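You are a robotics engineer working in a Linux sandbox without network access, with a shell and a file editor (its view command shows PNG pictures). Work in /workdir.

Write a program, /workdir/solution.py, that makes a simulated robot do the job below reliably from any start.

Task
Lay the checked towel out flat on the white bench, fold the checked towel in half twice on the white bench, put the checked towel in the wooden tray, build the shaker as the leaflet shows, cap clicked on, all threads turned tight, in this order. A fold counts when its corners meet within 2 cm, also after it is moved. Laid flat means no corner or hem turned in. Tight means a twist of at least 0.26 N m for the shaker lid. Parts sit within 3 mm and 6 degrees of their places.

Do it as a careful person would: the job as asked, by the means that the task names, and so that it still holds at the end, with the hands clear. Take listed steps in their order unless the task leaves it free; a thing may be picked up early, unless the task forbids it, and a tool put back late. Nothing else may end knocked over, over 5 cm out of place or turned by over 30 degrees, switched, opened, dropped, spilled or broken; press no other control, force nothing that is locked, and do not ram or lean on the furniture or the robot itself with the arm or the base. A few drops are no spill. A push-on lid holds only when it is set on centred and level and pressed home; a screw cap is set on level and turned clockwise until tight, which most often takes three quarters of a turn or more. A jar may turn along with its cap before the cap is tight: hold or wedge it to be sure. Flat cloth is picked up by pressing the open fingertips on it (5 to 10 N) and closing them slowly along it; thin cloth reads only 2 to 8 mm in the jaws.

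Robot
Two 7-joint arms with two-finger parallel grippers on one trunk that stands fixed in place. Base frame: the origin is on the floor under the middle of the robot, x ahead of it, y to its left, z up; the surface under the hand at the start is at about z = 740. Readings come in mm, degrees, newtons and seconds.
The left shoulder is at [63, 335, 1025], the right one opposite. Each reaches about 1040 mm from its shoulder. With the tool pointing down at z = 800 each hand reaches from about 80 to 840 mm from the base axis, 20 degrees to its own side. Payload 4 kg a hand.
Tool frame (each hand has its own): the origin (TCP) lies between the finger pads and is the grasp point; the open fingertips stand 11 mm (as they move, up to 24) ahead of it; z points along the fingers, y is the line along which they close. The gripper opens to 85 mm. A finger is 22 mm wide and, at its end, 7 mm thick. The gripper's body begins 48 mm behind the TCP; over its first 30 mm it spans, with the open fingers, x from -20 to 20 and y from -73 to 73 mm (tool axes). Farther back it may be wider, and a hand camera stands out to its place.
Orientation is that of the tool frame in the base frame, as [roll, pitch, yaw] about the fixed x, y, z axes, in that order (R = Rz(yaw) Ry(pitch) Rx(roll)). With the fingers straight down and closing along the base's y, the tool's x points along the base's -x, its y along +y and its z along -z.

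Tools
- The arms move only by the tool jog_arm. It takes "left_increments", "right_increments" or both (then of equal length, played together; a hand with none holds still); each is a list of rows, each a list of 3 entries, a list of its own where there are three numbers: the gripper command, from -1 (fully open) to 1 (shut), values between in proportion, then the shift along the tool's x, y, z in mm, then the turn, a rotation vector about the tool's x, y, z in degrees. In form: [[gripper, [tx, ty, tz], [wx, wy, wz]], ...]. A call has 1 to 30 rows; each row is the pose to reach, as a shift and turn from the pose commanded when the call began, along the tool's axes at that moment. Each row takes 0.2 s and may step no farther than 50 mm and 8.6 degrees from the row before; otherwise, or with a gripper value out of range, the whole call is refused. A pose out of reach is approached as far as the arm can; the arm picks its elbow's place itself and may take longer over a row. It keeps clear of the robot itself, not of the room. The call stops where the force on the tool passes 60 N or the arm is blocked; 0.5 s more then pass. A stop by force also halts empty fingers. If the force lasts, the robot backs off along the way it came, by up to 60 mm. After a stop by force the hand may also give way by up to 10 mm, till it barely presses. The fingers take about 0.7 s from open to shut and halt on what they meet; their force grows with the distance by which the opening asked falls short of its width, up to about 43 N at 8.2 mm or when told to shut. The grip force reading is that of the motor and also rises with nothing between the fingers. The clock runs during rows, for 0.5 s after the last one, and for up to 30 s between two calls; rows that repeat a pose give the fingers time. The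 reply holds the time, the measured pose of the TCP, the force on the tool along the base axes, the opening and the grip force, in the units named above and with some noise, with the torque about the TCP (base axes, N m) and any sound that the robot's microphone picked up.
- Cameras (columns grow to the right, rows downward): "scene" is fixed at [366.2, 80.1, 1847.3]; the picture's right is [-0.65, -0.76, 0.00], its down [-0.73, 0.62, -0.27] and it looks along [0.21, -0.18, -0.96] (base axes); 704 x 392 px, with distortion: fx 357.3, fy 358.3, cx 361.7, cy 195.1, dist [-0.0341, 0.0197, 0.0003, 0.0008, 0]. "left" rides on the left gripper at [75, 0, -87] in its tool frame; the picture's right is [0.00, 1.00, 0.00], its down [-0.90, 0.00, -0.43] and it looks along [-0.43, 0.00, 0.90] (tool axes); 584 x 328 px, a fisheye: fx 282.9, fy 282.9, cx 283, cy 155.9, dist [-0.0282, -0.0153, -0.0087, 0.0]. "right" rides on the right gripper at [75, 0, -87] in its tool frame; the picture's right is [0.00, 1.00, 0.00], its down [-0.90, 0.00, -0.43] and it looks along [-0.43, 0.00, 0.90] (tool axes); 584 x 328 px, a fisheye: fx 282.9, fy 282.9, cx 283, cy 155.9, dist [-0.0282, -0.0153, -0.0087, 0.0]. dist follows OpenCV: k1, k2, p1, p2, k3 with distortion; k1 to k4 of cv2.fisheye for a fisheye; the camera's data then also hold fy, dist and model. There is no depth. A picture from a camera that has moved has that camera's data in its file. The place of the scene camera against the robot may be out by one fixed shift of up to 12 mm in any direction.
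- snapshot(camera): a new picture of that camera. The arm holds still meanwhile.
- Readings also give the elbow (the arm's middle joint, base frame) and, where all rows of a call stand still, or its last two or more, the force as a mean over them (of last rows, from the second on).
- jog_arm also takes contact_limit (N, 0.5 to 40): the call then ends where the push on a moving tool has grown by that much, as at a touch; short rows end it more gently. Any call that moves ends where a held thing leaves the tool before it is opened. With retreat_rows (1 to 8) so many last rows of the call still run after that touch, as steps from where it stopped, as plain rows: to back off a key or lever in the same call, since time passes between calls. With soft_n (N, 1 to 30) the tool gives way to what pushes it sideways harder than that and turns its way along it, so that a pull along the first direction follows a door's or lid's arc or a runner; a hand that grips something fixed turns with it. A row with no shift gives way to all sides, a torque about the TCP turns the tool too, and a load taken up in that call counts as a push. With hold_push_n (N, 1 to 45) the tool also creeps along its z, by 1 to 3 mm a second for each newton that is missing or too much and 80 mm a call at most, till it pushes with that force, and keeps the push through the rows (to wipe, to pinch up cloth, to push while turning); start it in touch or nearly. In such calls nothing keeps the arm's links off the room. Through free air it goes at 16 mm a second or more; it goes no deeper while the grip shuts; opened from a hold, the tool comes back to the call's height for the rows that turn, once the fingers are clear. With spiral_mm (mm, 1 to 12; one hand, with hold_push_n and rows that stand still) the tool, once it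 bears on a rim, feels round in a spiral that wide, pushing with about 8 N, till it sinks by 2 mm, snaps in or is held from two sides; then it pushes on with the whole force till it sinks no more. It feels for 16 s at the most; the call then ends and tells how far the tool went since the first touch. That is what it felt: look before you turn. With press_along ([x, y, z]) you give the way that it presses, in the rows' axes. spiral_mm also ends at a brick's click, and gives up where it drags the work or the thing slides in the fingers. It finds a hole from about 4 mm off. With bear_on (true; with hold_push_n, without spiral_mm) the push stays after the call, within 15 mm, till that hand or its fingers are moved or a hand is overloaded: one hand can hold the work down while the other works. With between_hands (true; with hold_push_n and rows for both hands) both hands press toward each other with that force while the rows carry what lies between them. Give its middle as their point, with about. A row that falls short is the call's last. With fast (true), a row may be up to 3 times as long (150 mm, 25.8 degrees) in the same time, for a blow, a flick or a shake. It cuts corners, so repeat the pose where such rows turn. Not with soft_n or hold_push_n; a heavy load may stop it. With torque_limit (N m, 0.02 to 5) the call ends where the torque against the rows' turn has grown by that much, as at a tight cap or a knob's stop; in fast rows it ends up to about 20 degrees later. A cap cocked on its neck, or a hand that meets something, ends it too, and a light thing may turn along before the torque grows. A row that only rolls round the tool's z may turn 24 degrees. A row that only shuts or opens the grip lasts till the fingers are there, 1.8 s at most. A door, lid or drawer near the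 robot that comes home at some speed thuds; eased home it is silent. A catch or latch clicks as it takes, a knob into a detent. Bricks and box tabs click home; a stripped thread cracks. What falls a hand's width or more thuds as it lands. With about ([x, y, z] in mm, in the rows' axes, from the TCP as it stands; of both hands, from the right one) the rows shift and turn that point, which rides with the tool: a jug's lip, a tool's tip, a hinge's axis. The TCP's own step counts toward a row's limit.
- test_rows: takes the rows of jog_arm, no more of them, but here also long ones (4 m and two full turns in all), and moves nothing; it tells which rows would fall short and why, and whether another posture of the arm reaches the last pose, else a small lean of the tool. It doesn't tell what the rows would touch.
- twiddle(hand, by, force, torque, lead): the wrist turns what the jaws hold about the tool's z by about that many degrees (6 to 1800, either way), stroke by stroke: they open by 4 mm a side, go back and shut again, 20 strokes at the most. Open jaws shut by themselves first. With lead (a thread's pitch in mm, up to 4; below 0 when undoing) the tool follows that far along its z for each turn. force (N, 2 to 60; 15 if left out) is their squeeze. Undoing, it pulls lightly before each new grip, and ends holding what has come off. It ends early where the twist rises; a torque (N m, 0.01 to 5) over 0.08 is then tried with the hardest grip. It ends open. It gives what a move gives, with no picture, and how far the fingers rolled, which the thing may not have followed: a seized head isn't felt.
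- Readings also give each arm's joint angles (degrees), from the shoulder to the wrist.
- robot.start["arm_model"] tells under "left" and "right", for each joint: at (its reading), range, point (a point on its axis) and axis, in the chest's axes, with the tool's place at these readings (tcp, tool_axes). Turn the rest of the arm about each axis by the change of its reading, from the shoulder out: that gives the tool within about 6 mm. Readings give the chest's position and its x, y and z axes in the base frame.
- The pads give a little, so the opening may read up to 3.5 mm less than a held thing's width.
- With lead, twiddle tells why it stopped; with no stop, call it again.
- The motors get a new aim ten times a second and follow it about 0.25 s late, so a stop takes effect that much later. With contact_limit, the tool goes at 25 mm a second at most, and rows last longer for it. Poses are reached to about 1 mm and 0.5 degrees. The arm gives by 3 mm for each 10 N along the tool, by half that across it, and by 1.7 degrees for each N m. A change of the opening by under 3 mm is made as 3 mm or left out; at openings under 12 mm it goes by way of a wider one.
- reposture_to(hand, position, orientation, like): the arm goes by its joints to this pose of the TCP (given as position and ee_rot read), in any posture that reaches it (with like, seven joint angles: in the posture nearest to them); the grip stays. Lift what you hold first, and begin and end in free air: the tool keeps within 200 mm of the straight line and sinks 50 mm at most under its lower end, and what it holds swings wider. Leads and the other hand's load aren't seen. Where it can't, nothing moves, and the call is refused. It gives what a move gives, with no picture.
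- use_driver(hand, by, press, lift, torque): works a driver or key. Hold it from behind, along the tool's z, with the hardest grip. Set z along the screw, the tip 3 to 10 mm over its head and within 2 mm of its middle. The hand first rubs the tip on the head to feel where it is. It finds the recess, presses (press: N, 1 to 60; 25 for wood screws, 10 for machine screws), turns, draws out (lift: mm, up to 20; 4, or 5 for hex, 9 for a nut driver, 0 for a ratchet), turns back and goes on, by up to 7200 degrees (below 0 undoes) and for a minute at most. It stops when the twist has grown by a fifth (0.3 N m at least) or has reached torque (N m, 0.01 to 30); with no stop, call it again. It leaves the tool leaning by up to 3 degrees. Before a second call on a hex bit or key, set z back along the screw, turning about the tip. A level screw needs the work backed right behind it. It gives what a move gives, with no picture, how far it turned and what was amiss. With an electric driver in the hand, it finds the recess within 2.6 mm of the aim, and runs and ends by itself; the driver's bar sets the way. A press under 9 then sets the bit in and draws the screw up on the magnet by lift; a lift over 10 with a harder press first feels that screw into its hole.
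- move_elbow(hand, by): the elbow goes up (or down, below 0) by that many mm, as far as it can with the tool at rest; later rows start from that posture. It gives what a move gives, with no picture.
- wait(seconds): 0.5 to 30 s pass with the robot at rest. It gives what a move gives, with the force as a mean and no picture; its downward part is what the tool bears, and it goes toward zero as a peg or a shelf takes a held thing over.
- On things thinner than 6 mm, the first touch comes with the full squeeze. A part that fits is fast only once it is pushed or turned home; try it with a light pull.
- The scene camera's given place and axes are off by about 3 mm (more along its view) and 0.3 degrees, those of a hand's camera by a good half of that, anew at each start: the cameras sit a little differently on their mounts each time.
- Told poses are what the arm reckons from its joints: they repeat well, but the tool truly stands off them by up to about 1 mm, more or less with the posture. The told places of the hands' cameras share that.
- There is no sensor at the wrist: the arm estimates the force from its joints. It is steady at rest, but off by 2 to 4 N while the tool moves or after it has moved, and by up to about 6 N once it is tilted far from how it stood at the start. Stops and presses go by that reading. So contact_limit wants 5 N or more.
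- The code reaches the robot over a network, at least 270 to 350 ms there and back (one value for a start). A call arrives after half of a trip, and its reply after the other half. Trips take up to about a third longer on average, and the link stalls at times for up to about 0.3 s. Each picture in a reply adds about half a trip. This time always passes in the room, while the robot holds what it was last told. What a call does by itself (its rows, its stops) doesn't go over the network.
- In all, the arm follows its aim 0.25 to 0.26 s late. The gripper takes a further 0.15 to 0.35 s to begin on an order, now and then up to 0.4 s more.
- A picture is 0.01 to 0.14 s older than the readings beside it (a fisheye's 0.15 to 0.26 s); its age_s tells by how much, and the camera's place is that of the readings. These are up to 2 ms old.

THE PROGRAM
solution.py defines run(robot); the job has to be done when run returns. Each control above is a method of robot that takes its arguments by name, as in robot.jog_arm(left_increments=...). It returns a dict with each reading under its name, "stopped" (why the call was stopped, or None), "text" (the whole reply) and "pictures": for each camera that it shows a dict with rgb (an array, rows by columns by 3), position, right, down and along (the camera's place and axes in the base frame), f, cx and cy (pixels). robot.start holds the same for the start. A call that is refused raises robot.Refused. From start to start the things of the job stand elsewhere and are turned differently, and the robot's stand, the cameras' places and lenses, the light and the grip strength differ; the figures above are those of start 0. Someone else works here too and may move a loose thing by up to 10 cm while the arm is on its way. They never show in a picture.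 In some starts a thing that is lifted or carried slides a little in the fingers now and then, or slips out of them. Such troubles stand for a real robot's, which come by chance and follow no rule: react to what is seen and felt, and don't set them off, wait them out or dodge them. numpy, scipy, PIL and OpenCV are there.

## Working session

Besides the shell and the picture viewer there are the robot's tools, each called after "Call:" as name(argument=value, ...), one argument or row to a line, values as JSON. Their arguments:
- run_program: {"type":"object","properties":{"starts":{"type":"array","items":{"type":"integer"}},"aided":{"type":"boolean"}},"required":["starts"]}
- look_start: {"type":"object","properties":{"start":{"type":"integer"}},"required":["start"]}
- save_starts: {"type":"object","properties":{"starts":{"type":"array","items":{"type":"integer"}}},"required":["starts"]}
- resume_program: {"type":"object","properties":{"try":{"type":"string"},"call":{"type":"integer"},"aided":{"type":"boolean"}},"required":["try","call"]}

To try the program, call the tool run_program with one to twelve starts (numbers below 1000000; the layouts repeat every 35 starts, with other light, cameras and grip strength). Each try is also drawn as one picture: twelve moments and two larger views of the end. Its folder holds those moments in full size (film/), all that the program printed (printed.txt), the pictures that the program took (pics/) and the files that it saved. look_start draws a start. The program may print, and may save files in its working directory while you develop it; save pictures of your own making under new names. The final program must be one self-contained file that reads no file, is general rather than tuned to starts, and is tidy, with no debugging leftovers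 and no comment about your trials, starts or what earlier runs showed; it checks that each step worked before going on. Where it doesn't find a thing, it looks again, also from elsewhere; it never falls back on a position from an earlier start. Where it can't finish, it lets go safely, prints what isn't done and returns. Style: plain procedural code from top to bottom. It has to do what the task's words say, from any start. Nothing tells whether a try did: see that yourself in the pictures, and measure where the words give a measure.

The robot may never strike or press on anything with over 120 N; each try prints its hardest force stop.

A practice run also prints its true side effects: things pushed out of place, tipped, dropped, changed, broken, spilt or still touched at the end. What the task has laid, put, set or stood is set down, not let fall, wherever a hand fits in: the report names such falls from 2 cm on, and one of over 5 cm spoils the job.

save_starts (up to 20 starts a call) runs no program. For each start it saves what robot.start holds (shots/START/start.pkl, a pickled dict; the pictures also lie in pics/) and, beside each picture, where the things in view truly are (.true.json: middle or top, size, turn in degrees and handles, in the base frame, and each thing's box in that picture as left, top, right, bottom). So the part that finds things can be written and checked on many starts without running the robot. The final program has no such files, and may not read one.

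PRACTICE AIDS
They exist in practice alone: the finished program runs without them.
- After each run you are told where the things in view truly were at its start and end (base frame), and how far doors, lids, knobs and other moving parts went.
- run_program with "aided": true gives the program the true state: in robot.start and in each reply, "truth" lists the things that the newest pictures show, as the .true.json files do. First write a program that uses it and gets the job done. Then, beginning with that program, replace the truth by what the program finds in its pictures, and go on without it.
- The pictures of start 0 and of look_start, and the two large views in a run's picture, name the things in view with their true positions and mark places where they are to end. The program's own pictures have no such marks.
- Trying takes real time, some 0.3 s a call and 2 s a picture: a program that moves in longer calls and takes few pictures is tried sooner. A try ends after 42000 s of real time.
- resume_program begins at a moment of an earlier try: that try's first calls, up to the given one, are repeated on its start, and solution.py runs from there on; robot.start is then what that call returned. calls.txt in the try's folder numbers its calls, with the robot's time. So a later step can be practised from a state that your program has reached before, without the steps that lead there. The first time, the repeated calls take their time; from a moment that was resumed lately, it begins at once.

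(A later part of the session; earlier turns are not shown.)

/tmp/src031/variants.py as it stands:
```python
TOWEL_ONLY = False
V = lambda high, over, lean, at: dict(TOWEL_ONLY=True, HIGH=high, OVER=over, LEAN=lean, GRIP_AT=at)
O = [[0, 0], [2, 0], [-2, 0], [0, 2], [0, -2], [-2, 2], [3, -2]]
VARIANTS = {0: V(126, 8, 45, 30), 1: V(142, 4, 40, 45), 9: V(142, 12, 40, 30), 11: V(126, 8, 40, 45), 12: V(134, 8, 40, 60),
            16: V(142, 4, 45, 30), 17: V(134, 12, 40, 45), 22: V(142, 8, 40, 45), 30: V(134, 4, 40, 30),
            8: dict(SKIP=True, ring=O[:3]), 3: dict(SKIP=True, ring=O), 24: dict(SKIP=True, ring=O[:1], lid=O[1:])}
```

```bash
cd /workdir; cat src/b_eyes.py; cat src/variants.py
```

```text
# ---------------------------------------------------------------- pictures

PITCH = 39.0  # of the towel's checks


def bent(pic, angle):
    """Distance from the picture's centre, in focal lengths, of a ray at this angle to the camera's axis."""
    k = pic["dist"]
    return angle * (1 + k[0] * angle ** 2 + k[1] * angle ** 4 + k[2] * angle ** 6 + k[3] * angle ** 8)


def project(pic, points):
    d = np.asarray(points, float) - pic["position"]
    x, y, z = d @ np.array(pic["right"]), d @ np.array(pic["down"]), d @ np.array(pic["along"])
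    r = np.hypot(x, y) + 1e-9
    scale = bent(pic, np.minimum(np.arctan2(r, z), 1.3)) / r
    return np.stack([pic["cx"] + pic["f"] * scale * x, pic["cy"] + pic["fy"] * scale * y], -1)


def prepared(pic, opening):
    """A hand camera's picture with the bench scaled to white, and with the pixels that the fingers leave free."""
    rgb = pic["rgb"].astype(np.float32)
    middle = rgb[:190, 70:-70].reshape(-1, 3)
    low, high = np.percentile(middle.min(1), (55, 92))
    white = np.median(middle[(middle.min(1) >= low) & (middle.min(1) <= high)], 0)
    y, x = np.indices(rgb.shape[:2])
    x, y = (x - pic["cx"]) / pic["f"], (y - pic["cy"]) / pic["fy"]
    angles = np.linspace(0, 1.3, 100)
    angle = np.interp(np.hypot(x, y), bent(pic, angles), angles)
    z = np.hypot(x, y) / np.tan(angle + 1e-9) + 1e-9
    back = np.maximum(0.90 * y + 0.43 * z, 1e-6)
    ahead = 64 * (0.90 * z - 0.43 * y) / back - 87
    aside = abs(x) / back
    finger = (86 * aside > opening / 2 - 4) & ((64 * aside < opening / 2 + 14) | (ahead < -14))
    hidden = (ahead < -38) | (ahead < tip_reach(opening) + 3) & finger
    return dict(pic, rgb=rgb / white, free=~hidden & (angle < 0.98))


def snap(hand):
    reply = now["robot"].snapshot(camera=hand)
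    log_snap(hand, reply)  #dev
    return prepared(reply["pictures"][hand], gap(hand))


def sample(pic, points, image=None):
    """The picture's values at a grid of points; nan where it does not show them."""
    uv = project(pic, points).astype(np.float32)
    image = (pic["rgb"] if image is None else image).astype(np.float32)
    image[~pic["free"]] = math.nan
    return cv2.remap(image, uv[..., 0], uv[..., 1], cv2.INTER_LINEAR, borderValue=(math.nan,) * 3)


def grid(centre, half, z, step):
    a = np.arange(-half, half + step / 2, step)
    x, y = np.meshgrid(centre[0] + a, centre[1] + a, indexing="ij")
    return np.stack([x, y, np.full_like(x, z)], -1)


def disc(mm, step=2.0):
    n = int(mm / step) | 1
    return cv2.getStructuringElement(cv2.MORPH_ELLIPSE, (n, n))


def ramp(v, low, high):
    return np.clip((v - low) / (high - low), 0, 1).astype(np.float32)


def hue(pic, name):
    """How much each pixel has the colour of a thing, from 0 to 1."""
    rgb = cv2.GaussianBlur(pic["rgb"], (0, 0), 0.7)
    r, g, b = np.moveaxis(rgb / (rgb.sum(-1, keepdims=True) + 0.15), -1, 0)
    if name == "cap":
        return ramp(g - b, 0.06, 0.2) * ramp(g - r, 0.0, 0.04)
    if name == "ring":
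        return cv2.morphologyEx(ramp(r - b, 0.08, 0.3) * ramp(r - g, 0.04, 0.14), cv2.MORPH_TOPHAT, disc(44))
    if name == "lid":
        return ramp(b - r, 0.08, 0.2) * ramp(b - g, 0.04, 0.1)
    if name == "bottle":
        return ramp(np.minimum(g, b) - r, 0.02, 0.06) * ramp(g - b, -0.07, -0.04)
    if name == "tray":
        return ramp(r - b, 0.08, 0.16) * ramp(g - b, 0.0, 0.03)
    plain = 1 - ramp(np.ptp(rgb, axis=-1) / (rgb.mean(-1) + 0.1), 0.25, 0.45)
    if name == "strainer":
        return np.log(rgb.mean(-1) + 0.1) * plain
    grey = np.log(rgb.mean(-1) + 0.1)
    return np.minimum(abs(grey - cv2.medianBlur(grey, 5)) + abs(grey - cv2.GaussianBlur(grey, (0, 0), 2)) / 2, 0.15) * cv2.erode(plain, disc(14)) / 0.15


def band(inner, outer, step, reach):
    r = np.linalg.norm(grid((0, 0), reach, 0, step), axis=-1)
    k = ramp(r, inner - step / 2, inner + step / 2) ** (inner > 0) * (1 - ramp(r, outer - step / 2, outer + step / 2))
    return k / k.sum()


LOOKS = {"ball": (19, (9, 18), (23, 28), 0.2), "strainer": (22, (20, 25), (8, 17), 0.45), "ring": (6, (26, 30), (14, 23), 0.3),
         "lid": (14, (0, 29), (33, 39), 0.5), "cap": (10, (0, 13), (16, 21), 0.5)}


def spot(pic, name, centre, half, foot=TOP + 4, allowed=None):
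    """The best match of a small part in a picture: its place and how clear it is (1 is the least that counts)."""
    height, inside, outside, least = LOOKS[name]
    points = grid(centre, half + 42, foot + height, 1.5)
    like = sample(pic, points, hue(pic, name))
    seen = np.isfinite(like).astype(np.float32)
    plus, minus = band(*inside, 1.5, 42), band(*outside, 1.5, 42)
    mean = lambda image, kernel: cv2.filter2D(image, -1, kernel, borderType=cv2.BORDER_CONSTANT)
    like = np.nan_to_num(like)
    score = mean(like, plus) / (mean(seen, plus) + 1e-6) - mean(like, minus) / (mean(seen, minus) + 1e-6)
    good = (mean(seen, plus) > 0.9) & (mean(seen, minus) > 0.7) & (np.linalg.norm(points[..., :2] - centre[:2], axis=-1) < half)
    if allowed:
        good &= allowed(points)
    score = np.where(good, score, 0)
    i, j = np.unravel_index(score.argmax(), score.shape)
    near = np.linalg.norm(points - points[i, j], axis=-1) < 7
    weight = np.maximum(score[near] - 0.85 * score[i, j], 0) + 1e-9
    return weight @ points[near][:, :2] / weight.sum(), score[i, j] / least


def loop_heading(pic, centre, z):
    """The direction in which the ring's loop stands out."""
    turns = np.arange(0, 360, 5)
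    like = sample(pic, np.array([[np.r_[centre, z] + r * heading(a) for r in range(36, 56, 2)] for a in turns]), hue(pic, "ring"))
    return bearing(np.nansum(like, 1) @ np.array([heading(a) for a in turns]))


def bottle_axis(tilt, az):
    return heading(az) * math.sin(math.radians(tilt)) + UP * math.cos(math.radians(tilt))


def bottle_middle(x, y, tilt):
    return np.array([x, y, TOP + 2 + 75 * math.cos(math.radians(tilt)) + 29 * math.sin(math.radians(tilt))])


def bottle_misfit(views, x, y, tilt, az):
    """How badly the outline of a bottle in this pose matches the teal in the pictures: -1 is a perfect match."""
    axis, side = bottle_axis(tilt, az), heading(az + 90)
    angles = np.linspace(0, 2 * math.pi, 24, endpoint=False)[:, None]
    circle = np.cos(angles) * side + np.sin(angles) * np.cross(axis, side)
    shell = bottle_middle(x, y, tilt) + np.vstack([r * circle + along * axis for along, r in ((-75, 29), (50, 29), (75, 26.5))])
    gain = total = 0
    for pic, like in views:
        outline = np.zeros(like.shape, np.uint8)
        cv2.fillConvexPoly(outline, cv2.convexHull(np.int32(project(pic, shell) * 16)), 255, cv2.LINE_AA, 4)
        outline = outline * pic["free"] / np.float32(255)
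        gain += np.sum(outline * (2 * like - 1))
        total += like.sum()
    return -gain / max(total, 1)


def bottle_pose(pics, centre, half, allowed):
    """Fits a cylinder to the teal: its middle, its tilt and the heading of its mouth."""
    points = grid(centre, half, TOP + 30, 3.0)
    views, blobs = [], []
    for pic in pics:
        like = hue(pic, "bottle") * pic["free"]
        blob = cv2.morphologyEx(np.uint8(like > 0.5), cv2.MORPH_CLOSE, disc(30))
        count, labels = cv2.connectedComponents(cv2.morphologyEx(blob, cv2.MORPH_OPEN, disc(30)))
        found = [(sample(pic, points, labels == k) > 0.5) & allowed(points) for k in range(1, count)]
        if found and max(map(np.sum, found)) > 150:
            k = np.argmax(list(map(np.sum, found)))
            contours = cv2.findContours(np.uint8(labels == k + 1), cv2.RETR_EXTERNAL, cv2.CHAIN_APPROX_SIMPLE)[0]
            body = cv2.drawContours(np.zeros_like(blob), contours, -1, 1, -1)
            views.append((pic, np.maximum(like * cv2.dilate(body, disc(14)), cv2.erode(body, disc(10)))))
            blobs.append((pic["position"][:2], points[found[k]][:, :2]))
    if not views:
        return None
    eye, blob = max(blobs, key=lambda b: len(b[1]))
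    c = blob.mean(0)
    az = bearing(np.linalg.svd(blob - c, full_matrices=False)[2][0])

    def fit(pose, start, steps):
        f = minimize(lambda v: bottle_misfit(views, *pose(v)), start, method="Nelder-Mead",
                     options=dict(initial_simplex=np.vstack([start, start + np.diag(steps)]), xatol=0.3, fatol=1e-3, maxfev=170))
        return f.fun, pose(f.x)
    fits = [fit(lambda v: (*v, 0, 0), c + (eye - c) * 0.2, (12, 12))]
    if fits[0][0] > -0.88:
        fits += [fit(lambda v: (*v[:2], np.clip(v[2], 50, 90), v[3]), np.r_[c, 80, a], (15, 15, -20, 12)) for a in (az, az + 180)]
    misfit, (x, y, tilt, az) = min(fits)
    middle = bottle_middle(x, y, tilt)
    if tilt > 78:
        ends = np.array([[middle + 20 * UP + heading(az) * way * k for k in range(52, 66)] for way in (1, -1)])
        shade = np.nanmean([np.nanmean(sample(pic, ends), (1, 2)) for pic, _ in views], 0)
        tilt, az = 90, az + 180 * (shade[0] < shade[1])
    return (middle, tilt, (az + 180) % 360 - 180) if misfit < -0.5 else None


def dark_checks(pic, z):
    """Where the dark squares of the towel's pattern lie."""
    points = grid(np.array(pic["position"]) + 60 * np.array(pic["along"]), 330, z, 2.0)
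    grey = sample(pic, points).mean(-1)
    seen = np.isfinite(grey)
    grey = cv2.GaussianBlur(np.where(seen, grey, 0.9), (0, 0), 1.3)
    lows = (grey <= cv2.erode(grey, np.ones((9, 9)))) & (cv2.erode(np.uint8(seen), np.ones((7, 7))) > 0)
    lows[:12] = lows[-12:] = lows[:, :12] = lows[:, -12:] = False
    angles = np.arange(24) * math.pi / 12
    found = []
    for i, j in np.argwhere(lows):
        ring = grey[np.round(i + 8 * np.cos(angles)).astype(int), np.round(j + 8 * np.sin(angles)).astype(int)]
        if grey[i, j] < 0.52 * np.median(ring) and np.percentile(ring, 20) > 1.45 * grey[i, j]:
            weight = np.maximum(0.6 * grey[i, j] + 0.4 * np.percentile(ring, 20) - grey[i - 4:i + 5, j - 4:j + 5], 0)
            found.append(np.tensordot(weight, points[i - 4:i + 5, j - 4:j + 5, :2]) / weight.sum())
    return found


def lattice(pics, z):
    """The largest patch of dark squares in rows and columns: {(row, column): place}, rows counted from the far one, columns from the right."""
    dots = []
    for pic in pics:
        for p in dark_checks(pic, z):
            twin = [k for k, q in enumerate(dots) if np.linalg.norm(p - q) < 14]
            if twin:
                dots[twin[0]] = (dots[twin[0]] + p) / 2
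            else:
                dots.append(p)
    dots = np.array(dots).reshape(-1, 2)
    best, tried = {}, set()
    for seed in range(len(dots)):
        d = dots - dots[seed]
        d = d[abs(np.linalg.norm(d, axis=1) - PITCH) < 5]
        if seed in tried or len(d) != 4:
            continue
        axes = np.array([d[d[:, 0].argmax()], d[d[:, 1].argmax()]])
        if abs(np.linalg.det(axes)) < 0.85 * PITCH ** 2 or axes[0, 0] < 0.85 * PITCH:
            continue
        cells, used, todo = {(0, 0): dots[seed]}, {seed}, [(0, 0)]
        for i, j in todo:
            for step in ((1, 0), (-1, 0), (0, 1), (0, -1)):
                cell = (i + step[0], j + step[1])
                miss = np.linalg.norm(dots - cells[i, j] - step @ axes, axis=1)
                k = miss.argmin()
                if cell not in cells and k not in used and miss[k] < 11:
                    cells[cell] = dots[k]
                    used.add(k)
                    todo.append(cell)
        tried |= used
        best = max(best, cells, key=len)
    if len(best) < 12:
        return {}
    index = np.array(list(best))
    right = max(range(index[:, 1].min(), index[:, 1].max()), key=lambda j: ((index[:, 1] >= j) & (index[:, 1] < j + 8)).sum() + 2 * (index[:, 1] == j).sum())
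    far = max((i for i in index[:, 0] if (index[:, 0] == i).sum() >= 5), default=index[:, 0].max())
    return {(far - i, j - right): p for (i, j), p in best.items() if i <= far and 0 <= j - right < 8}


def check_at(cells, row, column):
    """The place of a square, reckoned from the nearest ones seen, and the towel's two directions there."""
    index, places = np.array(list(cells), float), np.array(list(cells.values()))
    away = abs(index - [row, column]) @ [1, 1.5]
    weight = 1 / (1 + away[:, None] ** 2 / 9)
    axes = np.linalg.lstsq(np.c_[index, np.ones(len(index))] * weight, places * weight, rcond=None)[0][:2]
    k = away.argmin()
    return places[k] + ([row, column] - index[k]) @ axes, -unit(axes[0]), unit(axes[1])


def towel_outline(pics, centre, half):
    """Points of the bench that the towel covers."""
    points = grid(centre, half, TOP + 3, 2.0)
    dots = np.array([p for pic in pics for p in dark_checks(pic, TOP + 3)]).reshape(-1, 2)
    apart = np.linalg.norm(dots[:, None] - dots, axis=-1)
    dots = dots[(abs(apart - PITCH) < 6).sum(1) >= 2]
    cover = np.zeros(points.shape[:2], np.uint8)
    for i, j in np.int32((dots - points[0, 0, :2]) / 2):
        cv2.circle(cover, (j, i), 15, 1, -1)
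    count, labels, stats, _ = cv2.connectedComponentsWithStats(cover)
    if count < 2 or stats[1:, 4].max() < 5000:
        return None
    return points[labels == 1 + stats[1:, 4].argmax()][:, :2]


def line_strength(pics, origin, angle, xs, ys):
    """For lines across the bench at these distances from origin: the share of each that shows an edge."""
    x, y = np.meshgrid(xs, ys, indexing="ij")
    points = np.r_[origin, TOP] + x[..., None] * heading(angle) + y[..., None] * heading(angle + 90)
    shares = []
    for pic in pics:
        shade = cv2.GaussianBlur(np.log(sample(pic, points) + 0.1), (3, 5), 0)
        step = abs(np.gradient(shade, axis=0)).max(-1) / (xs[1] - xs[0])
        seen = np.isfinite(step)
        shares.append((np.where(seen, np.tanh(step / 0.03), 0).sum(1), seen.sum(1)))
    return sum(s[0] for s in shares) / np.maximum(sum(s[1] for s in shares), len(ys) / 2)


def front_edge(pics, y, near, far):
    """The x of the bench's front edge, between near and far: the last clear edge that runs right across."""
    found = []
    for pic in pics:
        xs = np.arange(near, far, 1.0)
        share = line_strength([pic], (0, y), 0, xs, np.arange(-130, 131, 3.0))
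        if share.max() > 0.6:
            k = np.flatnonzero(share > 0.85 * share.max())[-1]
            weight = np.maximum(share - 0.7 * share.max(), 0) * (abs(xs - xs[k]) < 9)
            found.append(weight @ xs / weight.sum())
    return np.mean(found) if found and np.ptp(found) < 12 else None


def leaflet_foot(pics, y, near, far):
    """The first long edge behind the work: a function that gives its x at any y."""
    xs = np.arange(near, far, 2.0)
    turns = np.arange(-24, 25, 1.5)
    share = np.array([line_strength(pics, (0, y) + heading(0)[:2] * near, a, xs - near, np.arange(-150, 151, 5.0)) for a in turns])
    if share.max() < 0.55:
        return lambda at: far + 0 * at
    best = share.max(1).argmax()
    x = xs[np.flatnonzero(share[best] > 0.5 * share.max())[0]]
    a = math.radians(turns[best])
    return lambda at: near + (x - near) / math.cos(a) - math.tan(a) * (at - y)


def tray_pose(pics, centre, edge):
    """The middle of the tray and the heading of its long side."""
    points = grid(centre, 360, TOP + 20, 4.0)
    likes = np.array([sample(pic, points, hue(pic, "tray")) for pic in pics])
    seen = np.isfinite(likes) & (points[..., 0] > edge + 15)
    like = np.where(seen, 2 * likes - 1, 0).sum(0) / np.maximum(seen.sum(0), 1)
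    plate = grid((0, 0), 200, 0, 4.0)
    best = (0,)
    for angle in np.arange(-45, 45, 1.5):
        out = np.maximum(abs(plate @ heading(angle)) - 145, abs(plate @ heading(angle + 90)) - 110)
        kernel = np.clip(-out / 2, -1, 1) * (out < 16) * np.where(out < -16, 0.3, 1)
        score = cv2.filter2D(np.float32(like), -1, np.float32(kernel / abs(kernel).sum()), borderType=cv2.BORDER_CONSTANT)
        i, j = np.unravel_index(score.argmax(), score.shape)
        best = max(best, (score[i, j], angle, i, j))
    return (points[best[2:]][:2], best[1]) if best[0] > 0.3 else None


def hem_reach(pics, cells):
    """How far the stripes run on beyond the far row of squares, column by column."""
    reach = []
    for column in range(8):
        p, u, w = check_at(cells, 0, column)
        points = np.array([[np.r_[p + u * k + w * s, TOP + 3] for s in range(-16, 17, 2)] for k in range(10, 46, 2)])
        pic = max(pics, key=lambda q: (np.isfinite(sample(q, points)).sum(), -np.linalg.norm(q["position"][:2] - p)))
        grey = sample(pic, points).mean(-1)
        sides = grey[:, -3:].mean(1) if column < 7 else grey[:, :3].mean(1)
        ended = grey[:, 5:12].min(1) > 0.8 * np.minimum(sides, grey[:, :3].mean(1))
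        reach.append(8 + 2 * np.argmax(np.r_[ended, True]))
    return np.array(reach)


def end_check(pic, guess, along, across):
    """The square near guess that lies farthest along and across."""
    dots = [p for p in dark_checks(pic, TOP + 4) if np.linalg.norm(p - guess) < 125]
    paired = [p for p in dots if np.linalg.norm(p - guess) < 75
              and any(abs(np.linalg.norm(p - q) - PITCH) < 6 and (p - q) @ along > 30 for q in dots)]
    return max(paired, key=lambda p: p @ (along + across), default=None)
V = lambda arc, far, land: dict(TOWEL_ONLY=True, ARC=arc, FAR=far, LAND=land)
VARIANTS = {9: V(1.0, 20, 180), 17: V(0.7, 20, 150), 30: V(1.0, 26, 210), 20: V(1.15, 20, 180), 2: V(0.7, 26, 180), 18: V(1.0, 20, 150),
            23: V(1.15, 26, 210), 27: V(0.4, 20, 180), 10: V(1.0, 14, 150), 25: V(0.7, 14, 210), 14: V(1.0, 20, 180), 21: V(0.85, 20, 180)}
```

```bash
cd /workdir; cat src/d_shaker.py
```

```text
# ---------------------------------------------------------------- the shaker's parts

# Width in the jaws, opening to come down with, radius; over the part's foot: where the fingertips meet something, where they hold.
PARTS = {"strainer": (9.3, 24, 27, 22, 24), "ball": (39, 60, 21, 0, 5), "ring": (60, 80, 32, 0, 1.5),
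         "lid": (60.5, 80, 32, 0, 5), "cap": (26.7, 48, 15, 0, 6)}
# Height of a part's foot over the bench when it has been set on, how much more means that it stands on a rim, spirals to try then.
SEATS = {"strainer": (129, 8, (5, 8)), "ring": (124.5, 8, ()), "lid": (143, 3, (5,)), "cap": (157.5, 7, (5, 8))}
RIM = 151  # height of the bottle's mouth
# Where the right hand looks over the parts: ahead of the bench's edge, to the left of the towel's middle, pitch.
LOOKOUTS = ((160, -223, 0), (290, -263, -20), (130, -70, 0), (320, -90, -10), (90, -330, 0))

loose = {}  # the parts still to be put in, and where they were last seen


def open_bench(name):
    """A test for the points where this part may lie."""
    taken = [(loose["strainer"], 35)] if name == "ball" and loose.get("strainer") is not None else []
    if scene.get("held"):
        taken += [(scene["work"] + [0, y], radius) for y, radius in ((0, 45), (70, 80), (150, 90))]
    taken += [(p, 22) for p in scene["outline"][::60]]
    rim = tray_rim(-50, 600)

    def test(points):
        x, y = points[..., 0], points[..., 1]
        far = np.maximum(scene["foot"](y) + 10, scene["edge"] + 410) if name in PARTS else scene["edge"] + 450
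        good = (x > scene["edge"] - 5) & (x < far) & (y < rim - 10)
        for (a, b), radius in taken:
            good &= (x - a) ** 2 + (y - b) ** 2 > radius ** 2
        return good
    return test


def note_parts(pics):
    centre = np.array([scene["edge"] + 215, scene["middle"][1] - 170])
    for name in loose:
        test = open_bench(name)
        place, score = max((spot(pic, name, centre, 330, allowed=test) for pic in pics), key=lambda found: found[1])
        loose[name] = place if score >= 1 else None
        log("    >> seen", name, place.round(), round(float(score), 1))  #dev
    if not scene.get("held"):
        scene["bottle"] = bottle_pose(pics, centre, 330, open_bench("bottle"))
        log("    >> seen bottle", scene["bottle"])  #dev


def fly(p, yaw=0, tilt=UPRIGHT):
    """Takes the empty right hand to a place, over the top of everything."""
    r = lean("right", p, yaw, tilt)
    if np.linalg.norm((p - pos("right"))[:2]) > 130 or np.linalg.norm(turn_vector(r @ rot("right").T)) > 25:
        if pos("right")[2] < TOP + 215:
            move("right", np.r_[pos("right")[:2], TOP + 230])
        above = np.r_[p[:2], max(p[2], TOP + 230)]
        swing("right", above, lean("right", above, yaw, tilt))
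    move("right", p, r, 85)


def survey(wanted=None):
    """Looks over the parts from two places, and from more as long as the wanted one is not seen."""
    pics = []
    for x, y, pitch in LOOKOUTS:
        fly(np.array([scene["edge"] + x, scene["middle"][1] + y, TOP + 270]), 0, (0, pitch, 0))
        mark("survey")  #dev
        pics.append(snap("right"))
        if len(pics) >= 2:
            note_parts(pics)
            if wanted is None or dict(loose, bottle=scene["bottle"])[wanted] is not None:
                return pics
    raise Trouble(f"the {wanted} was not found")


def locate(name):
    """Looks at a part from right above it, and gives that picture."""
    for _ in range(6):
        if loose[name] is None:
            survey(name)
        guess = loose[name]
        if scene.get("held") and np.linalg.norm(guess - scene["work"]) < 110:
            step_aside(guess)
        fly(np.r_[guess, TOP + 190])
        mark("close " + name)  #dev
        pic = snap("right")
        place, score = spot(pic, name, guess, 110, allowed=open_bench(name))
        log("    >> close", name, (place - scene["bias"]).round(1), round(float(score), 1))  #dev
        loose[name] = place - scene["bias"] if score >= 1 else None
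        if score >= 1 and np.linalg.norm(place - guess) < 25:
            return pic
    raise Trouble(f"the {name} was not found")


def obstacles(but):
    """What stands about on the bench, as (place, radius, top)."""
    things = [(place, PARTS[name][2] + 22 * (name == "ring"), TOP + 48) for name, place in loose.items() if place is not None and name != but]
    if scene["bottle"] and but != "bottle":
        middle, tilt, _ = scene["bottle"]
        things.append((middle[:2], 34 if tilt < 20 else 80, TOP + 174))
    return things


def lowest(place, r, drop, things):
    """The lowest height at which the right hand, with a load that reaches down by drop, clears everything here."""
    outline = ((place, 48, -drop), (place, 78, 30), (place + 75 * r[:2, 0], 38, 55))
    return max([TOP + 20 + drop] + [top + 10 - under for centre, radius, top in things for p, reach, under in outline
                                    if np.linalg.norm(p - centre) < radius + reach])


def free_yaw(centre, opening, things):
    """The least turn of the hand at which its fingers, and beside the bottle its body, have room."""
    def room(yaw):
        ahead, across = heading(yaw)[:2], heading(yaw + 90)[:2]
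        fingers = [(centre + side * across * (opening / 2 + s), 12) for side in (1, -1) for s in (0, 12)]
        body = [(centre + side * across * 55, 22) for side in (1, -1)] + [(centre + 75 * ahead, 35)]
        return min([6] + [np.linalg.norm(p - place) - radius - reach for place, radius, top in things
                          for p, reach in fingers + body * (top > TOP + 60)])
    return max(range(-90, 91, 10), key=lambda yaw: room(yaw) - abs(yaw) / 30)


def grasp(name):
    """Feels for the surface beside a part and takes the part. Gives the TCP's place as seen from the middle of its foot."""
    width, opening, _, met, held = PARTS[name]
    for _ in range(5):
        pic, centre, things = locate(name), loose[name], obstacles(name)
        loop = [(centre + 44 * heading(loop_heading(pic, centre, TOP + 12))[:2], 24, TOP)] if name == "ring" else []
        yaw = free_yaw(centre, opening, things + loop)
        r = lean("right", np.r_[centre, TOP + 70], yaw)
        place, reach = centre - 10 * r[:2, 2], tip_reach(opening)
        if abs(yaw) > 25:
            swing("right", np.r_[place, TOP + 200], r)
        move("right", np.r_[place, max(TOP + 58 + reach, lowest(place, r, reach, things))], r, opening)
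        touched = sink("right", TOP - 7 + met + reach)
        level = pos("right")[2] - reach - met
        log("    >> touch", name, yaw, touched, round(level, 1))  #dev
        if touched and level < TOP + (16 if name == "ball" else 12):
            play({"right": [(np.r_[place, level + held + tip_reach(width)], r, opening)] * 2})
            jaws("right", 0)
            log("    >> got", name, gap("right"))  #dev
            if holds(name):
                return pos("right") - np.r_[centre, level]
            jaws("right", opening)
        move("right", np.r_[place, TOP + 190])
    raise Trouble(f"the {name} could not be picked up")


def holds(name):
    width, slack = (60, 6) if name == "bottle" else (PARTS[name][0], 9 if name == "ball" else 4.5)
    return abs(gap("right") - width) < slack


def bring(name, grip, place):
    """Carries a part low over the bench to above this place. Tells whether it is still in the fingers."""
    start, r, things = pos("right")[:2], rot("right"), obstacles(name)
    stops = np.linspace(start, place + grip[:2], 2 + int(np.linalg.norm(place + grip[:2] - start) / 28))
    heights = [lowest(p, r, grip[2], things) for p in stops]
    way = [np.r_[p, max(heights[max(k - 1, 0):k + 2])] for k, p in enumerate(stops)] + [np.r_[stops[-1], heights[-1]]] * 2
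    way[0][2] = max(way[0][2], pos("right")[2])
    play({"right": [(p, r, 0) for p in way]})
    if holds(name):
        return True
    log("    >> SLIPPED", name)  #dev
    if name in loose:
        loose[name] = pos("right")[:2] if pos("right")[2] - grip[2] < TOP + 70 else None
    rise()
    return False


def rise(z=TOP + 230):
    move("right", np.r_[pos("right")[:2], max(z, pos("right")[2])], step=30)


def set_down(name, grip, place):
    if bring(name, grip, place):
        sink("right", TOP - 8 + grip[2])
        jaws("right", PARTS[name][1])
        loose[name] = place
        rise(TOP + 190)


def free_place(pics, near):
    """An even, empty place among the parts."""
    points = grid((scene["edge"] + 200, scene["middle"][1] - 265), 190, TOP + 4, 2.0)
    steps = [np.hypot(*np.gradient(cv2.GaussianBlur(np.log(sample(pic, points).mean(-1) + 0.1), (7, 7), 0))) for pic in pics]
    seen = np.isfinite(steps)
    even = seen.any(0) & (np.where(seen, steps, 0).sum(0) < 0.05 * seen.sum(0))
    room = np.minimum(2 * cv2.distanceTransform(np.uint8(even), cv2.DIST_L2, 3), 30)
    for place, radius, _ in obstacles(None):
        room += np.minimum(np.linalg.norm(points[..., :2] - place, axis=-1) - radius - 50, 0)
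    inside = (abs(points[..., 0] - scene["edge"] - 250) < 125) & (abs(points[..., 1] - points[..., 1].mean()) < 55)
    score = np.where(inside, room - np.linalg.norm(points[..., :2] - near, axis=-1) / 60, -999)
    return points[np.unravel_index(score.argmax(), score.shape)][:2]


def make_room(pics):
    """Moves the parts that lie where the towel is to be spread. Tells whether the hand went over to them."""
    def in_the_way():
        return [name for name, place in loose.items() if place is not None and place[1] > scene["middle"][1] - WIDE / 2 - 28]
    note_parts(pics)
    if not in_the_way():
        return False
    move("left", pos("left") + [0, 100, 0])
    pics = survey()
    for _ in range(4):
        for name in in_the_way():
            place = free_place(pics, loose[name])
            log("    >> clear", name, place)  #dev
            set_down(name, grasp(name), place)
    rise()
    return True


# ---------------------------------------------------------------- the bottle

def locate_bottle():
    for _ in range(6):
        if scene["bottle"] is None:
            survey("bottle")
        guess = scene["bottle"][0][:2]
        fly(np.r_[guess, TOP + 250])
        mark("close bottle")  #dev
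        scene["bottle"] = bottle_pose([snap("right")], guess, 180, open_bench("bottle"))
        log("    >> close bottle", scene["bottle"])  #dev
        if scene["bottle"] and np.linalg.norm(scene["bottle"][0][:2] - guess) < 30:
            return scene["bottle"]
    raise Trouble("the bottle was not found")


def raise_bottle(middle, tilt, az):
    """Stands a toppled bottle up. Where the hand can't get at it for that, it lays it nearer, with its mouth ahead."""
    p, yaw = middle + 12 * bottle_axis(tilt, az), float(np.clip(az, -160, 170))
    for pitch in np.arange(tilt - (58 if abs(az) < 60 else 90), -41, -1):
        r = turn(UP * yaw) @ turn([0, pitch, 0]) @ down(0)
        if wrist_span("right", p, r) < 716:
            break
    slant, (x, y) = tilt - pitch, scene["work"]
    swing("right", p - 70 * r[:, 2] + 70 * UP, r)
    move("right", p - 70 * r[:, 2], r, 85)
    move("right", p - 2 * r[:, 2], step=15, contact_limit=12)
    jaws("right", 0)
    if slant < 76:
        place, height, r = np.array([max(x + 60, 560), y]), 87, turn(UP * -10) @ turn([0, -slant, 0]) @ down(0)
    else:
        place, height, r = np.array([min(x, 520), y - 20]), 31, turn([0, 90 - slant, 0]) @ down(0)
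    log("    >> raise", slant, pitch, yaw, gap("right"))  #dev
    if holds("bottle"):
        move("right", p + [-25, 0, 90], step=20)
    if holds("bottle"):
        swing("right", np.r_[place, TOP + 160], r)
    if holds("bottle"):
        move("right", np.r_[place, TOP + height + 16], step=20)
        sink("right", TOP + height - 12)
    scene["bottle"] = (pos("right"), 0, 0)
    jaws("right", 85)
    move("right", pos("right") - 60 * rot("right")[:, 2] + 10 * UP, step=20)
    rise(TOP + 260)


def shift_bottle(centre):
    """Carries the standing bottle to the work place. Tells whether it got there."""
    r = lean("right", np.r_[centre, TOP + 185], 0)
    move("right", np.r_[centre, TOP + 185], r)
    if not move("right", np.r_[centre, TOP + 118], step=15, contact_limit=10):
        jaws("right", 0)
    there = holds("bottle") and bring("bottle", np.array([0, 0, 118]), scene["work"]) and sink("right", TOP + 100)
    scene["bottle"] = (pos("right"), 0, 0)
    jaws("right", 85)
    rise(TOP + 250)
    return there


def hold_bottle():
    """The left hand takes the bottle from the side. Tells whether it has it."""
    r = turn(heading(-175) * 60) @ down(95)
    p = np.r_[scene["work"] - 6 * heading(-85)[:2], TOP + 63]
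    swing("left", np.r_[scene["work"] + [0, 190], TOP + 190], r)
    move("left", p - 80 * r[:, 2], r, 85)
    move("left", p, step=15)
    jaws("left", 0)
    scene["held"] = abs(gap("left") - 59) < 6
    if not scene["held"]:
        release_bottle()
    return scene["held"]


def step_aside(place):
    """The left hand carries the bottle away from a part that has come to lie beside it."""
    x, y = scene["work"]
    choices = np.clip([place[0] - 135, place[0] + 135], max(scene["edge"] + 70, 380), min(scene["edge"] + 340, 670))
    shift = max(choices, key=lambda to: min(abs(to - place[0]), 120) + 30 * ((to - place[0]) * (x - place[0]) > 0)) - x
    log("    >> step aside", shift)  #dev
    rise()
    play({"left": [here("left", 0, (shift * s, 0, z)) for s, z in ((0, 6), (0.25, 8), (0.5, 8), (0.75, 8), (1, 8), (1, 4), (1, 0), (1, 0))]})
    scene["work"] = np.array([x + shift, y])
    scene["bottle"] = (np.r_[scene["work"], TOP + 75], 0, 0)


def release_bottle():
    jaws("left", 85)
    move("left", pos("left") - 110 * rot("left")[:, 2])
    move("left", pos("left") + [0, 90, 70])


def stand_bottle():
    scene.update(outline=np.empty((0, 2)), bottle=None)
    scene["work"] = np.array([min(scene["edge"] + 250, 580), min(scene["middle"][1] - 3, tray_rim(100, 400) - 170)])
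    clear = np.r_[scene["work"] + [0, 380], TOP + 260]
    move("left", clear, lean("left", clear, -90), 85)
    placed = False
    for _ in range(10):
        middle, tilt, az = locate_bottle()
        if tilt > 20:
            raise_bottle(middle, tilt, az)
            placed = False
        elif not placed or np.linalg.norm(middle[:2] - scene["work"]) > 10:
            placed = shift_bottle(middle[:2])
        elif hold_bottle():
            scene["bottle"] = (np.r_[scene["work"], TOP + 75], 0, 0)
            return
    raise Trouble("the bottle could not be stood up and held")


# ---------------------------------------------------------------- building the shaker

def side_place():
    """A clear place beside the bottle."""
    x, y = scene["work"] + [110, -95]
    return np.array([min(x, scene["foot"](y) - 65), y])


def hook_on(grip):
    """Dips one side of the ring or lid down beside the neck, draws that side against the neck and levels it there."""
    r = rot("right")
    way = unit(r[:, 0] * [1, 1, 0])

    def pose(offset, z, tilt):
        slant = turn(np.cross(UP, way) * tilt)
        return np.r_[scene["work"], TOP + RIM + z] + offset * way + slant @ grip, slant @ r, 0
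    dip = [(4, z, 12) for z in (20, 20, 12, 6, 3, 1.5, 1.5)] + [(offset, 1.5, 12) for offset in (2, 0, -1.5, -2.5, -2.5)]
    play({"right": [pose(*step) for step in dip + [(-2.5, 0, 8), (-2.5, -1.5, 4), (-2.5, -3, 0), (-1, -4, 0), (0, -4, 0)]]})


def seat(name, grip):
    """Lowers the held part on to the bottle, feeling round for its place if it bears on a rim. Tells whether it went in."""
    height, slack, spirals = SEATS[name]
    if name in ("ring", "lid"):
        hook_on(grip)
        log("    >> hooked", now["reply"]["right_force"])  #dev
    for spiral in (*spirals, 0):
        sink("right", TOP + height + grip[2] - 6)
        log("    >> seat", name, round(pos("right")[2] - grip[2], 1), ((pos("right") - grip)[:2] - scene["work"]).round(1))  #dev
        tw("seat " + name, "right")  #dev
        if pos("right")[2] - grip[2] < TOP + height + slack:
            return holds(name)
        if spiral and holds(name):
            bear({"right": [here("right", 0)] * 3}, 10, spiral_mm=spiral, press_along=downward("right"))
    return False


def fit(name, finish):
    """Fetches a part, brings it over the bottle and finishes it there. The lid and the cap are first set level on the bench."""
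    for _ in range(5):
        grip = grasp(name)
        if name in ("lid", "cap") and np.linalg.norm(loose[name] - side_place()) > 20:
            set_down(name, grip, side_place())
        elif bring(name, grip, scene["work"]):
            if finish(name, grip):
                del loose[name]
                rise()
                return
            rise(TOP + 190 + grip[2])
            set_down(name, grip, side_place())
    raise Trouble(f"the {name} could not be put on")


def drop_in(name, grip):
    if sink("right", TOP + 147 + grip[2], 8):
        return False
    jaws("right", 52)
    return True


def set_on(name, grip):
    if not seat(name, grip):
        return False
    jaws("right", PARTS[name][1] - 8)
    return True


def twist(by, **options):
    """Turns the lid stroke by stroke. Gives how far the fingers rolled, and whether the twist rose."""
    stopped = call("twiddle", hand="right", by=by, force=20, lead=math.copysign(3.5, by), **options)
    now["right"] = gap("right")
    return abs(float(re.search(r"fingers rolled: (\S+)", now["reply"]["text"])[1])), "torque" in stopped


def screw_on(name, grip):
    if not seat(name, grip):
        return False
    total, tight = 0, False
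    while not tight and total < 2000:
        rolled_by, tight = twist(1080, torque=0.42)
        total += max(rolled_by, 1 if tight else 300)
    tw("screwed", "right")  #dev
    if tight and total > 250:
        jaws("right", 76)
        return True
    twist(-total - 180 if tight else -180)
    jaws("right", 0)
    return False


def click_on(name, grip):
    now["heard"] = ""
    clicked = lambda: bool(re.search("snap|click", now["heard"]))
    if not seat(name, grip):
        return False
    bear({"right": [here("right", 0)] * 10}, 45, press_along=downward("right"))
    tw("pressed", "right")  #dev
    jaws("right", 40)
    for _ in range(3):
        if not clicked():
            move("right", np.r_[pos("right")[:2], TOP + 215], step=15)
            jaws("right", 0)
            sink("right", TOP + 192)
            bear({"right": [here("right", 0)] * 10}, 45, press_along=downward("right"))
            tw("pressed again", "right")  #dev
    if not clicked():
        raise Trouble("the cap was not heard to click")
    return True


def true_up_camera():
    """The strainer in the bottle's mouth is at a known place: where the camera sees it tells the camera's own error."""
    fly(np.r_[scene["work"], TOP + 300])
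    mark("bias")  #dev
    place, score = spot(snap("right"), "strainer", scene["work"], 15, TOP + SEATS["strainer"][0])
    log("    >> bias", (place - scene["work"]).round(1), round(float(score), 1))  #dev
    if score >= 1 and np.linalg.norm(place - scene["work"]) < 6:
        scene["bias"] = place - scene["work"]


def build_shaker():
    stand_bottle()
    fit("ball", drop_in)
    fit("strainer", set_on)
    true_up_camera()
    fit("ring", set_on)
    fit("lid", screw_on)
    fit("cap", click_on)
    release_bottle()
    tw("end", "right")  #dev


# ---------------------------------------------------------------- the job

def spread_towel():
    pics = find_scene()
    if make_room(pics) | nudge_tray():
        pics = look_down(scene["middle"])
    lay_flat(pics)


def let_go_safely():
    """Lowers what the hands hold till it is borne, opens them and draws them back."""
    for hand in reversed(HANDS):
        try:
            if now[hand] == 0 and gap(hand) > 0.4 and not (hand == "left" and scene.get("held")):
                if gap(hand) < 7:
                    move(hand, np.r_[max(pos(hand)[0], scene["edge"] + 250), pos(hand)[1:]], step=20)
                move(hand, pos(hand) - UP * max(0, tip(hand)[2] - TOP - 15), step=5, contact_limit=8)
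            jaws(hand, min(85, gap(hand) + 25))
            move(hand, pos(hand) - 70 * rot(hand)[:, 2] + 30 * UP, step=20)
        except (Trouble, now["robot"].Refused):
            print(f"The {hand} hand could not be drawn back.")


def run(robot):
    for memory in (now, aim, scene, loose):
        memory.clear()
    now.update(robot=robot, reply=robot.start, heard="", left=85, right=85)
    scene.update(bias=np.zeros(2))
    loose.update(dict.fromkeys(PARTS))
    steps = [("laying the towel flat", spread_towel), ("the first fold", fold_across), ("the second fold", fold_along),
             ("putting the towel in the tray", put_in_tray), ("building the shaker", build_shaker)]
    return dev_run(steps)  #dev
    for k, (_, step) in enumerate(steps):
        try:
            step()
        except (Trouble, robot.Refused) as trouble:
            let_go_safely()
            print(f"Stopped: {trouble}. Not done: {', '.join(name for name, _ in steps[k:])}.")
            return
    print("The towel lies folded in the tray and the shaker is built.")
```

```bash
cd /workdir; nproc; for r in 024 025 026 027 028 029 030 031 032; do n=$(ls -d runs/${r}_* 2>/dev/null | wc -l); a=$(stat -c %Y runs/${r}_*/log.txt | sort -n | head -1); b=$(stat -c %Y runs/${r}_*/log.txt | sort -n | tail -1); m=$(for f in runs/${r}_*/calls.txt; do tail -1 $f | cut -c1-40; done | tr '\n' '|' | cut -c1-200); echo $r n=$n $(date -d @$a +%H:%M) $(date -d @$b +%H:%M) $m; done
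```

```text
2
024 n=12 15:33 15:46 81 198.6 s snapshot|90 232.8 s snapshot|82 232.1 s snapshot|80 189.3 s snapshot|78 189.3 s snapshot|79 206.7 s snapshot|90 223.3 s snapshot|81 202.2 s snapshot|83 206.6 s snapshot|87 236.9 s snapshot|
025 n=12 16:17 16:32 83 202.7 s snapshot|52 135.9 s snapshot|83 213.7 s snapshot|80 183.7 s snapshot|84 200.8 s snapshot|81 190.0 s snapshot|82 202.1 s snapshot|81 191.6 s snapshot|83 198.3 s snapshot|84 203.5 s snapshot|
026 n=12 17:26 17:48 101 234.7 s snapshot|50 130.4 s snapshot|96 252.7 s snapshot|91 205.1 s snapshot|99 232.3 s snapshot|49 145.3 s snapshot|56 157.2 s snapshot|55 153.1 s snapshot|97 226.7 s snapshot|51 131.2 s snapshot
027 n=10 17:52 18:30 74 152.1 s jog_arm|66 142.5 s jog_arm|103 286.1 s snapshot|107 316.0 s snapshot|50 109.5 s jog_arm|21 61.0 s jog_arm|45 97.2 s jog_arm|44 97.7 s jog_arm|8 30.4 s snapshot|132 333.9 s snapshot|
028 n=12 19:13 19:17 41 102.9 s snapshot|41 106.5 s snapshot|41 124.0 s snapshot|41 102.2 s snapshot|41 112.1 s snapshot|41 120.4 s snapshot|41 106.9 s snapshot|41 106.9 s snapshot|42 122.0 s snapshot|45 128.2 s snapshot|
029 n=12 19:56 20:04 99 220.5 s snapshot|110 258.1 s snapshot|104 255.5 s snapshot|106 235.2 s snapshot|94 207.8 s snapshot|90 223.7 s snapshot|97 219.5 s snapshot|98 222.1 s snapshot|100 229.3 s snapshot|100 228.5 s snap
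030 n=12 22:33 23:44 211 559.6 s snapshot|175 463.2 s snapshot|261 670.8 s snapshot|111 233.8 s jog_arm|195 498.0 s snapshot|250 644.6 s snapshot|240 642.7 s jog_arm|212 431.3 s jog_arm|231 617.1 s jog_arm|198 453.1 s jog
031 n=12 02:16 02:40 128 292.3 s snapshot|109 246.3 s snapshot|129 323.4 s snapshot|119 259.2 s snapshot|128 310.3 s snapshot|132 278.8 s snapshot|127 310.4 s snapshot|131 318.4 s jog_arm|122 275.4 s jog_arm|80 193.3 s jo
032 n=12 03:43 04:41 164 349.6 s jog_arm|192 443.0 s jog_arm|108 242.5 s jog_arm|173 446.7 s snapshot|176 552.5 s jog_arm|135 305.1 s jog_arm|137 318.0 s snapshot|167 376.0 s jog_arm|139 314.7 s jog_arm|153 347.3 s jog_ar
```

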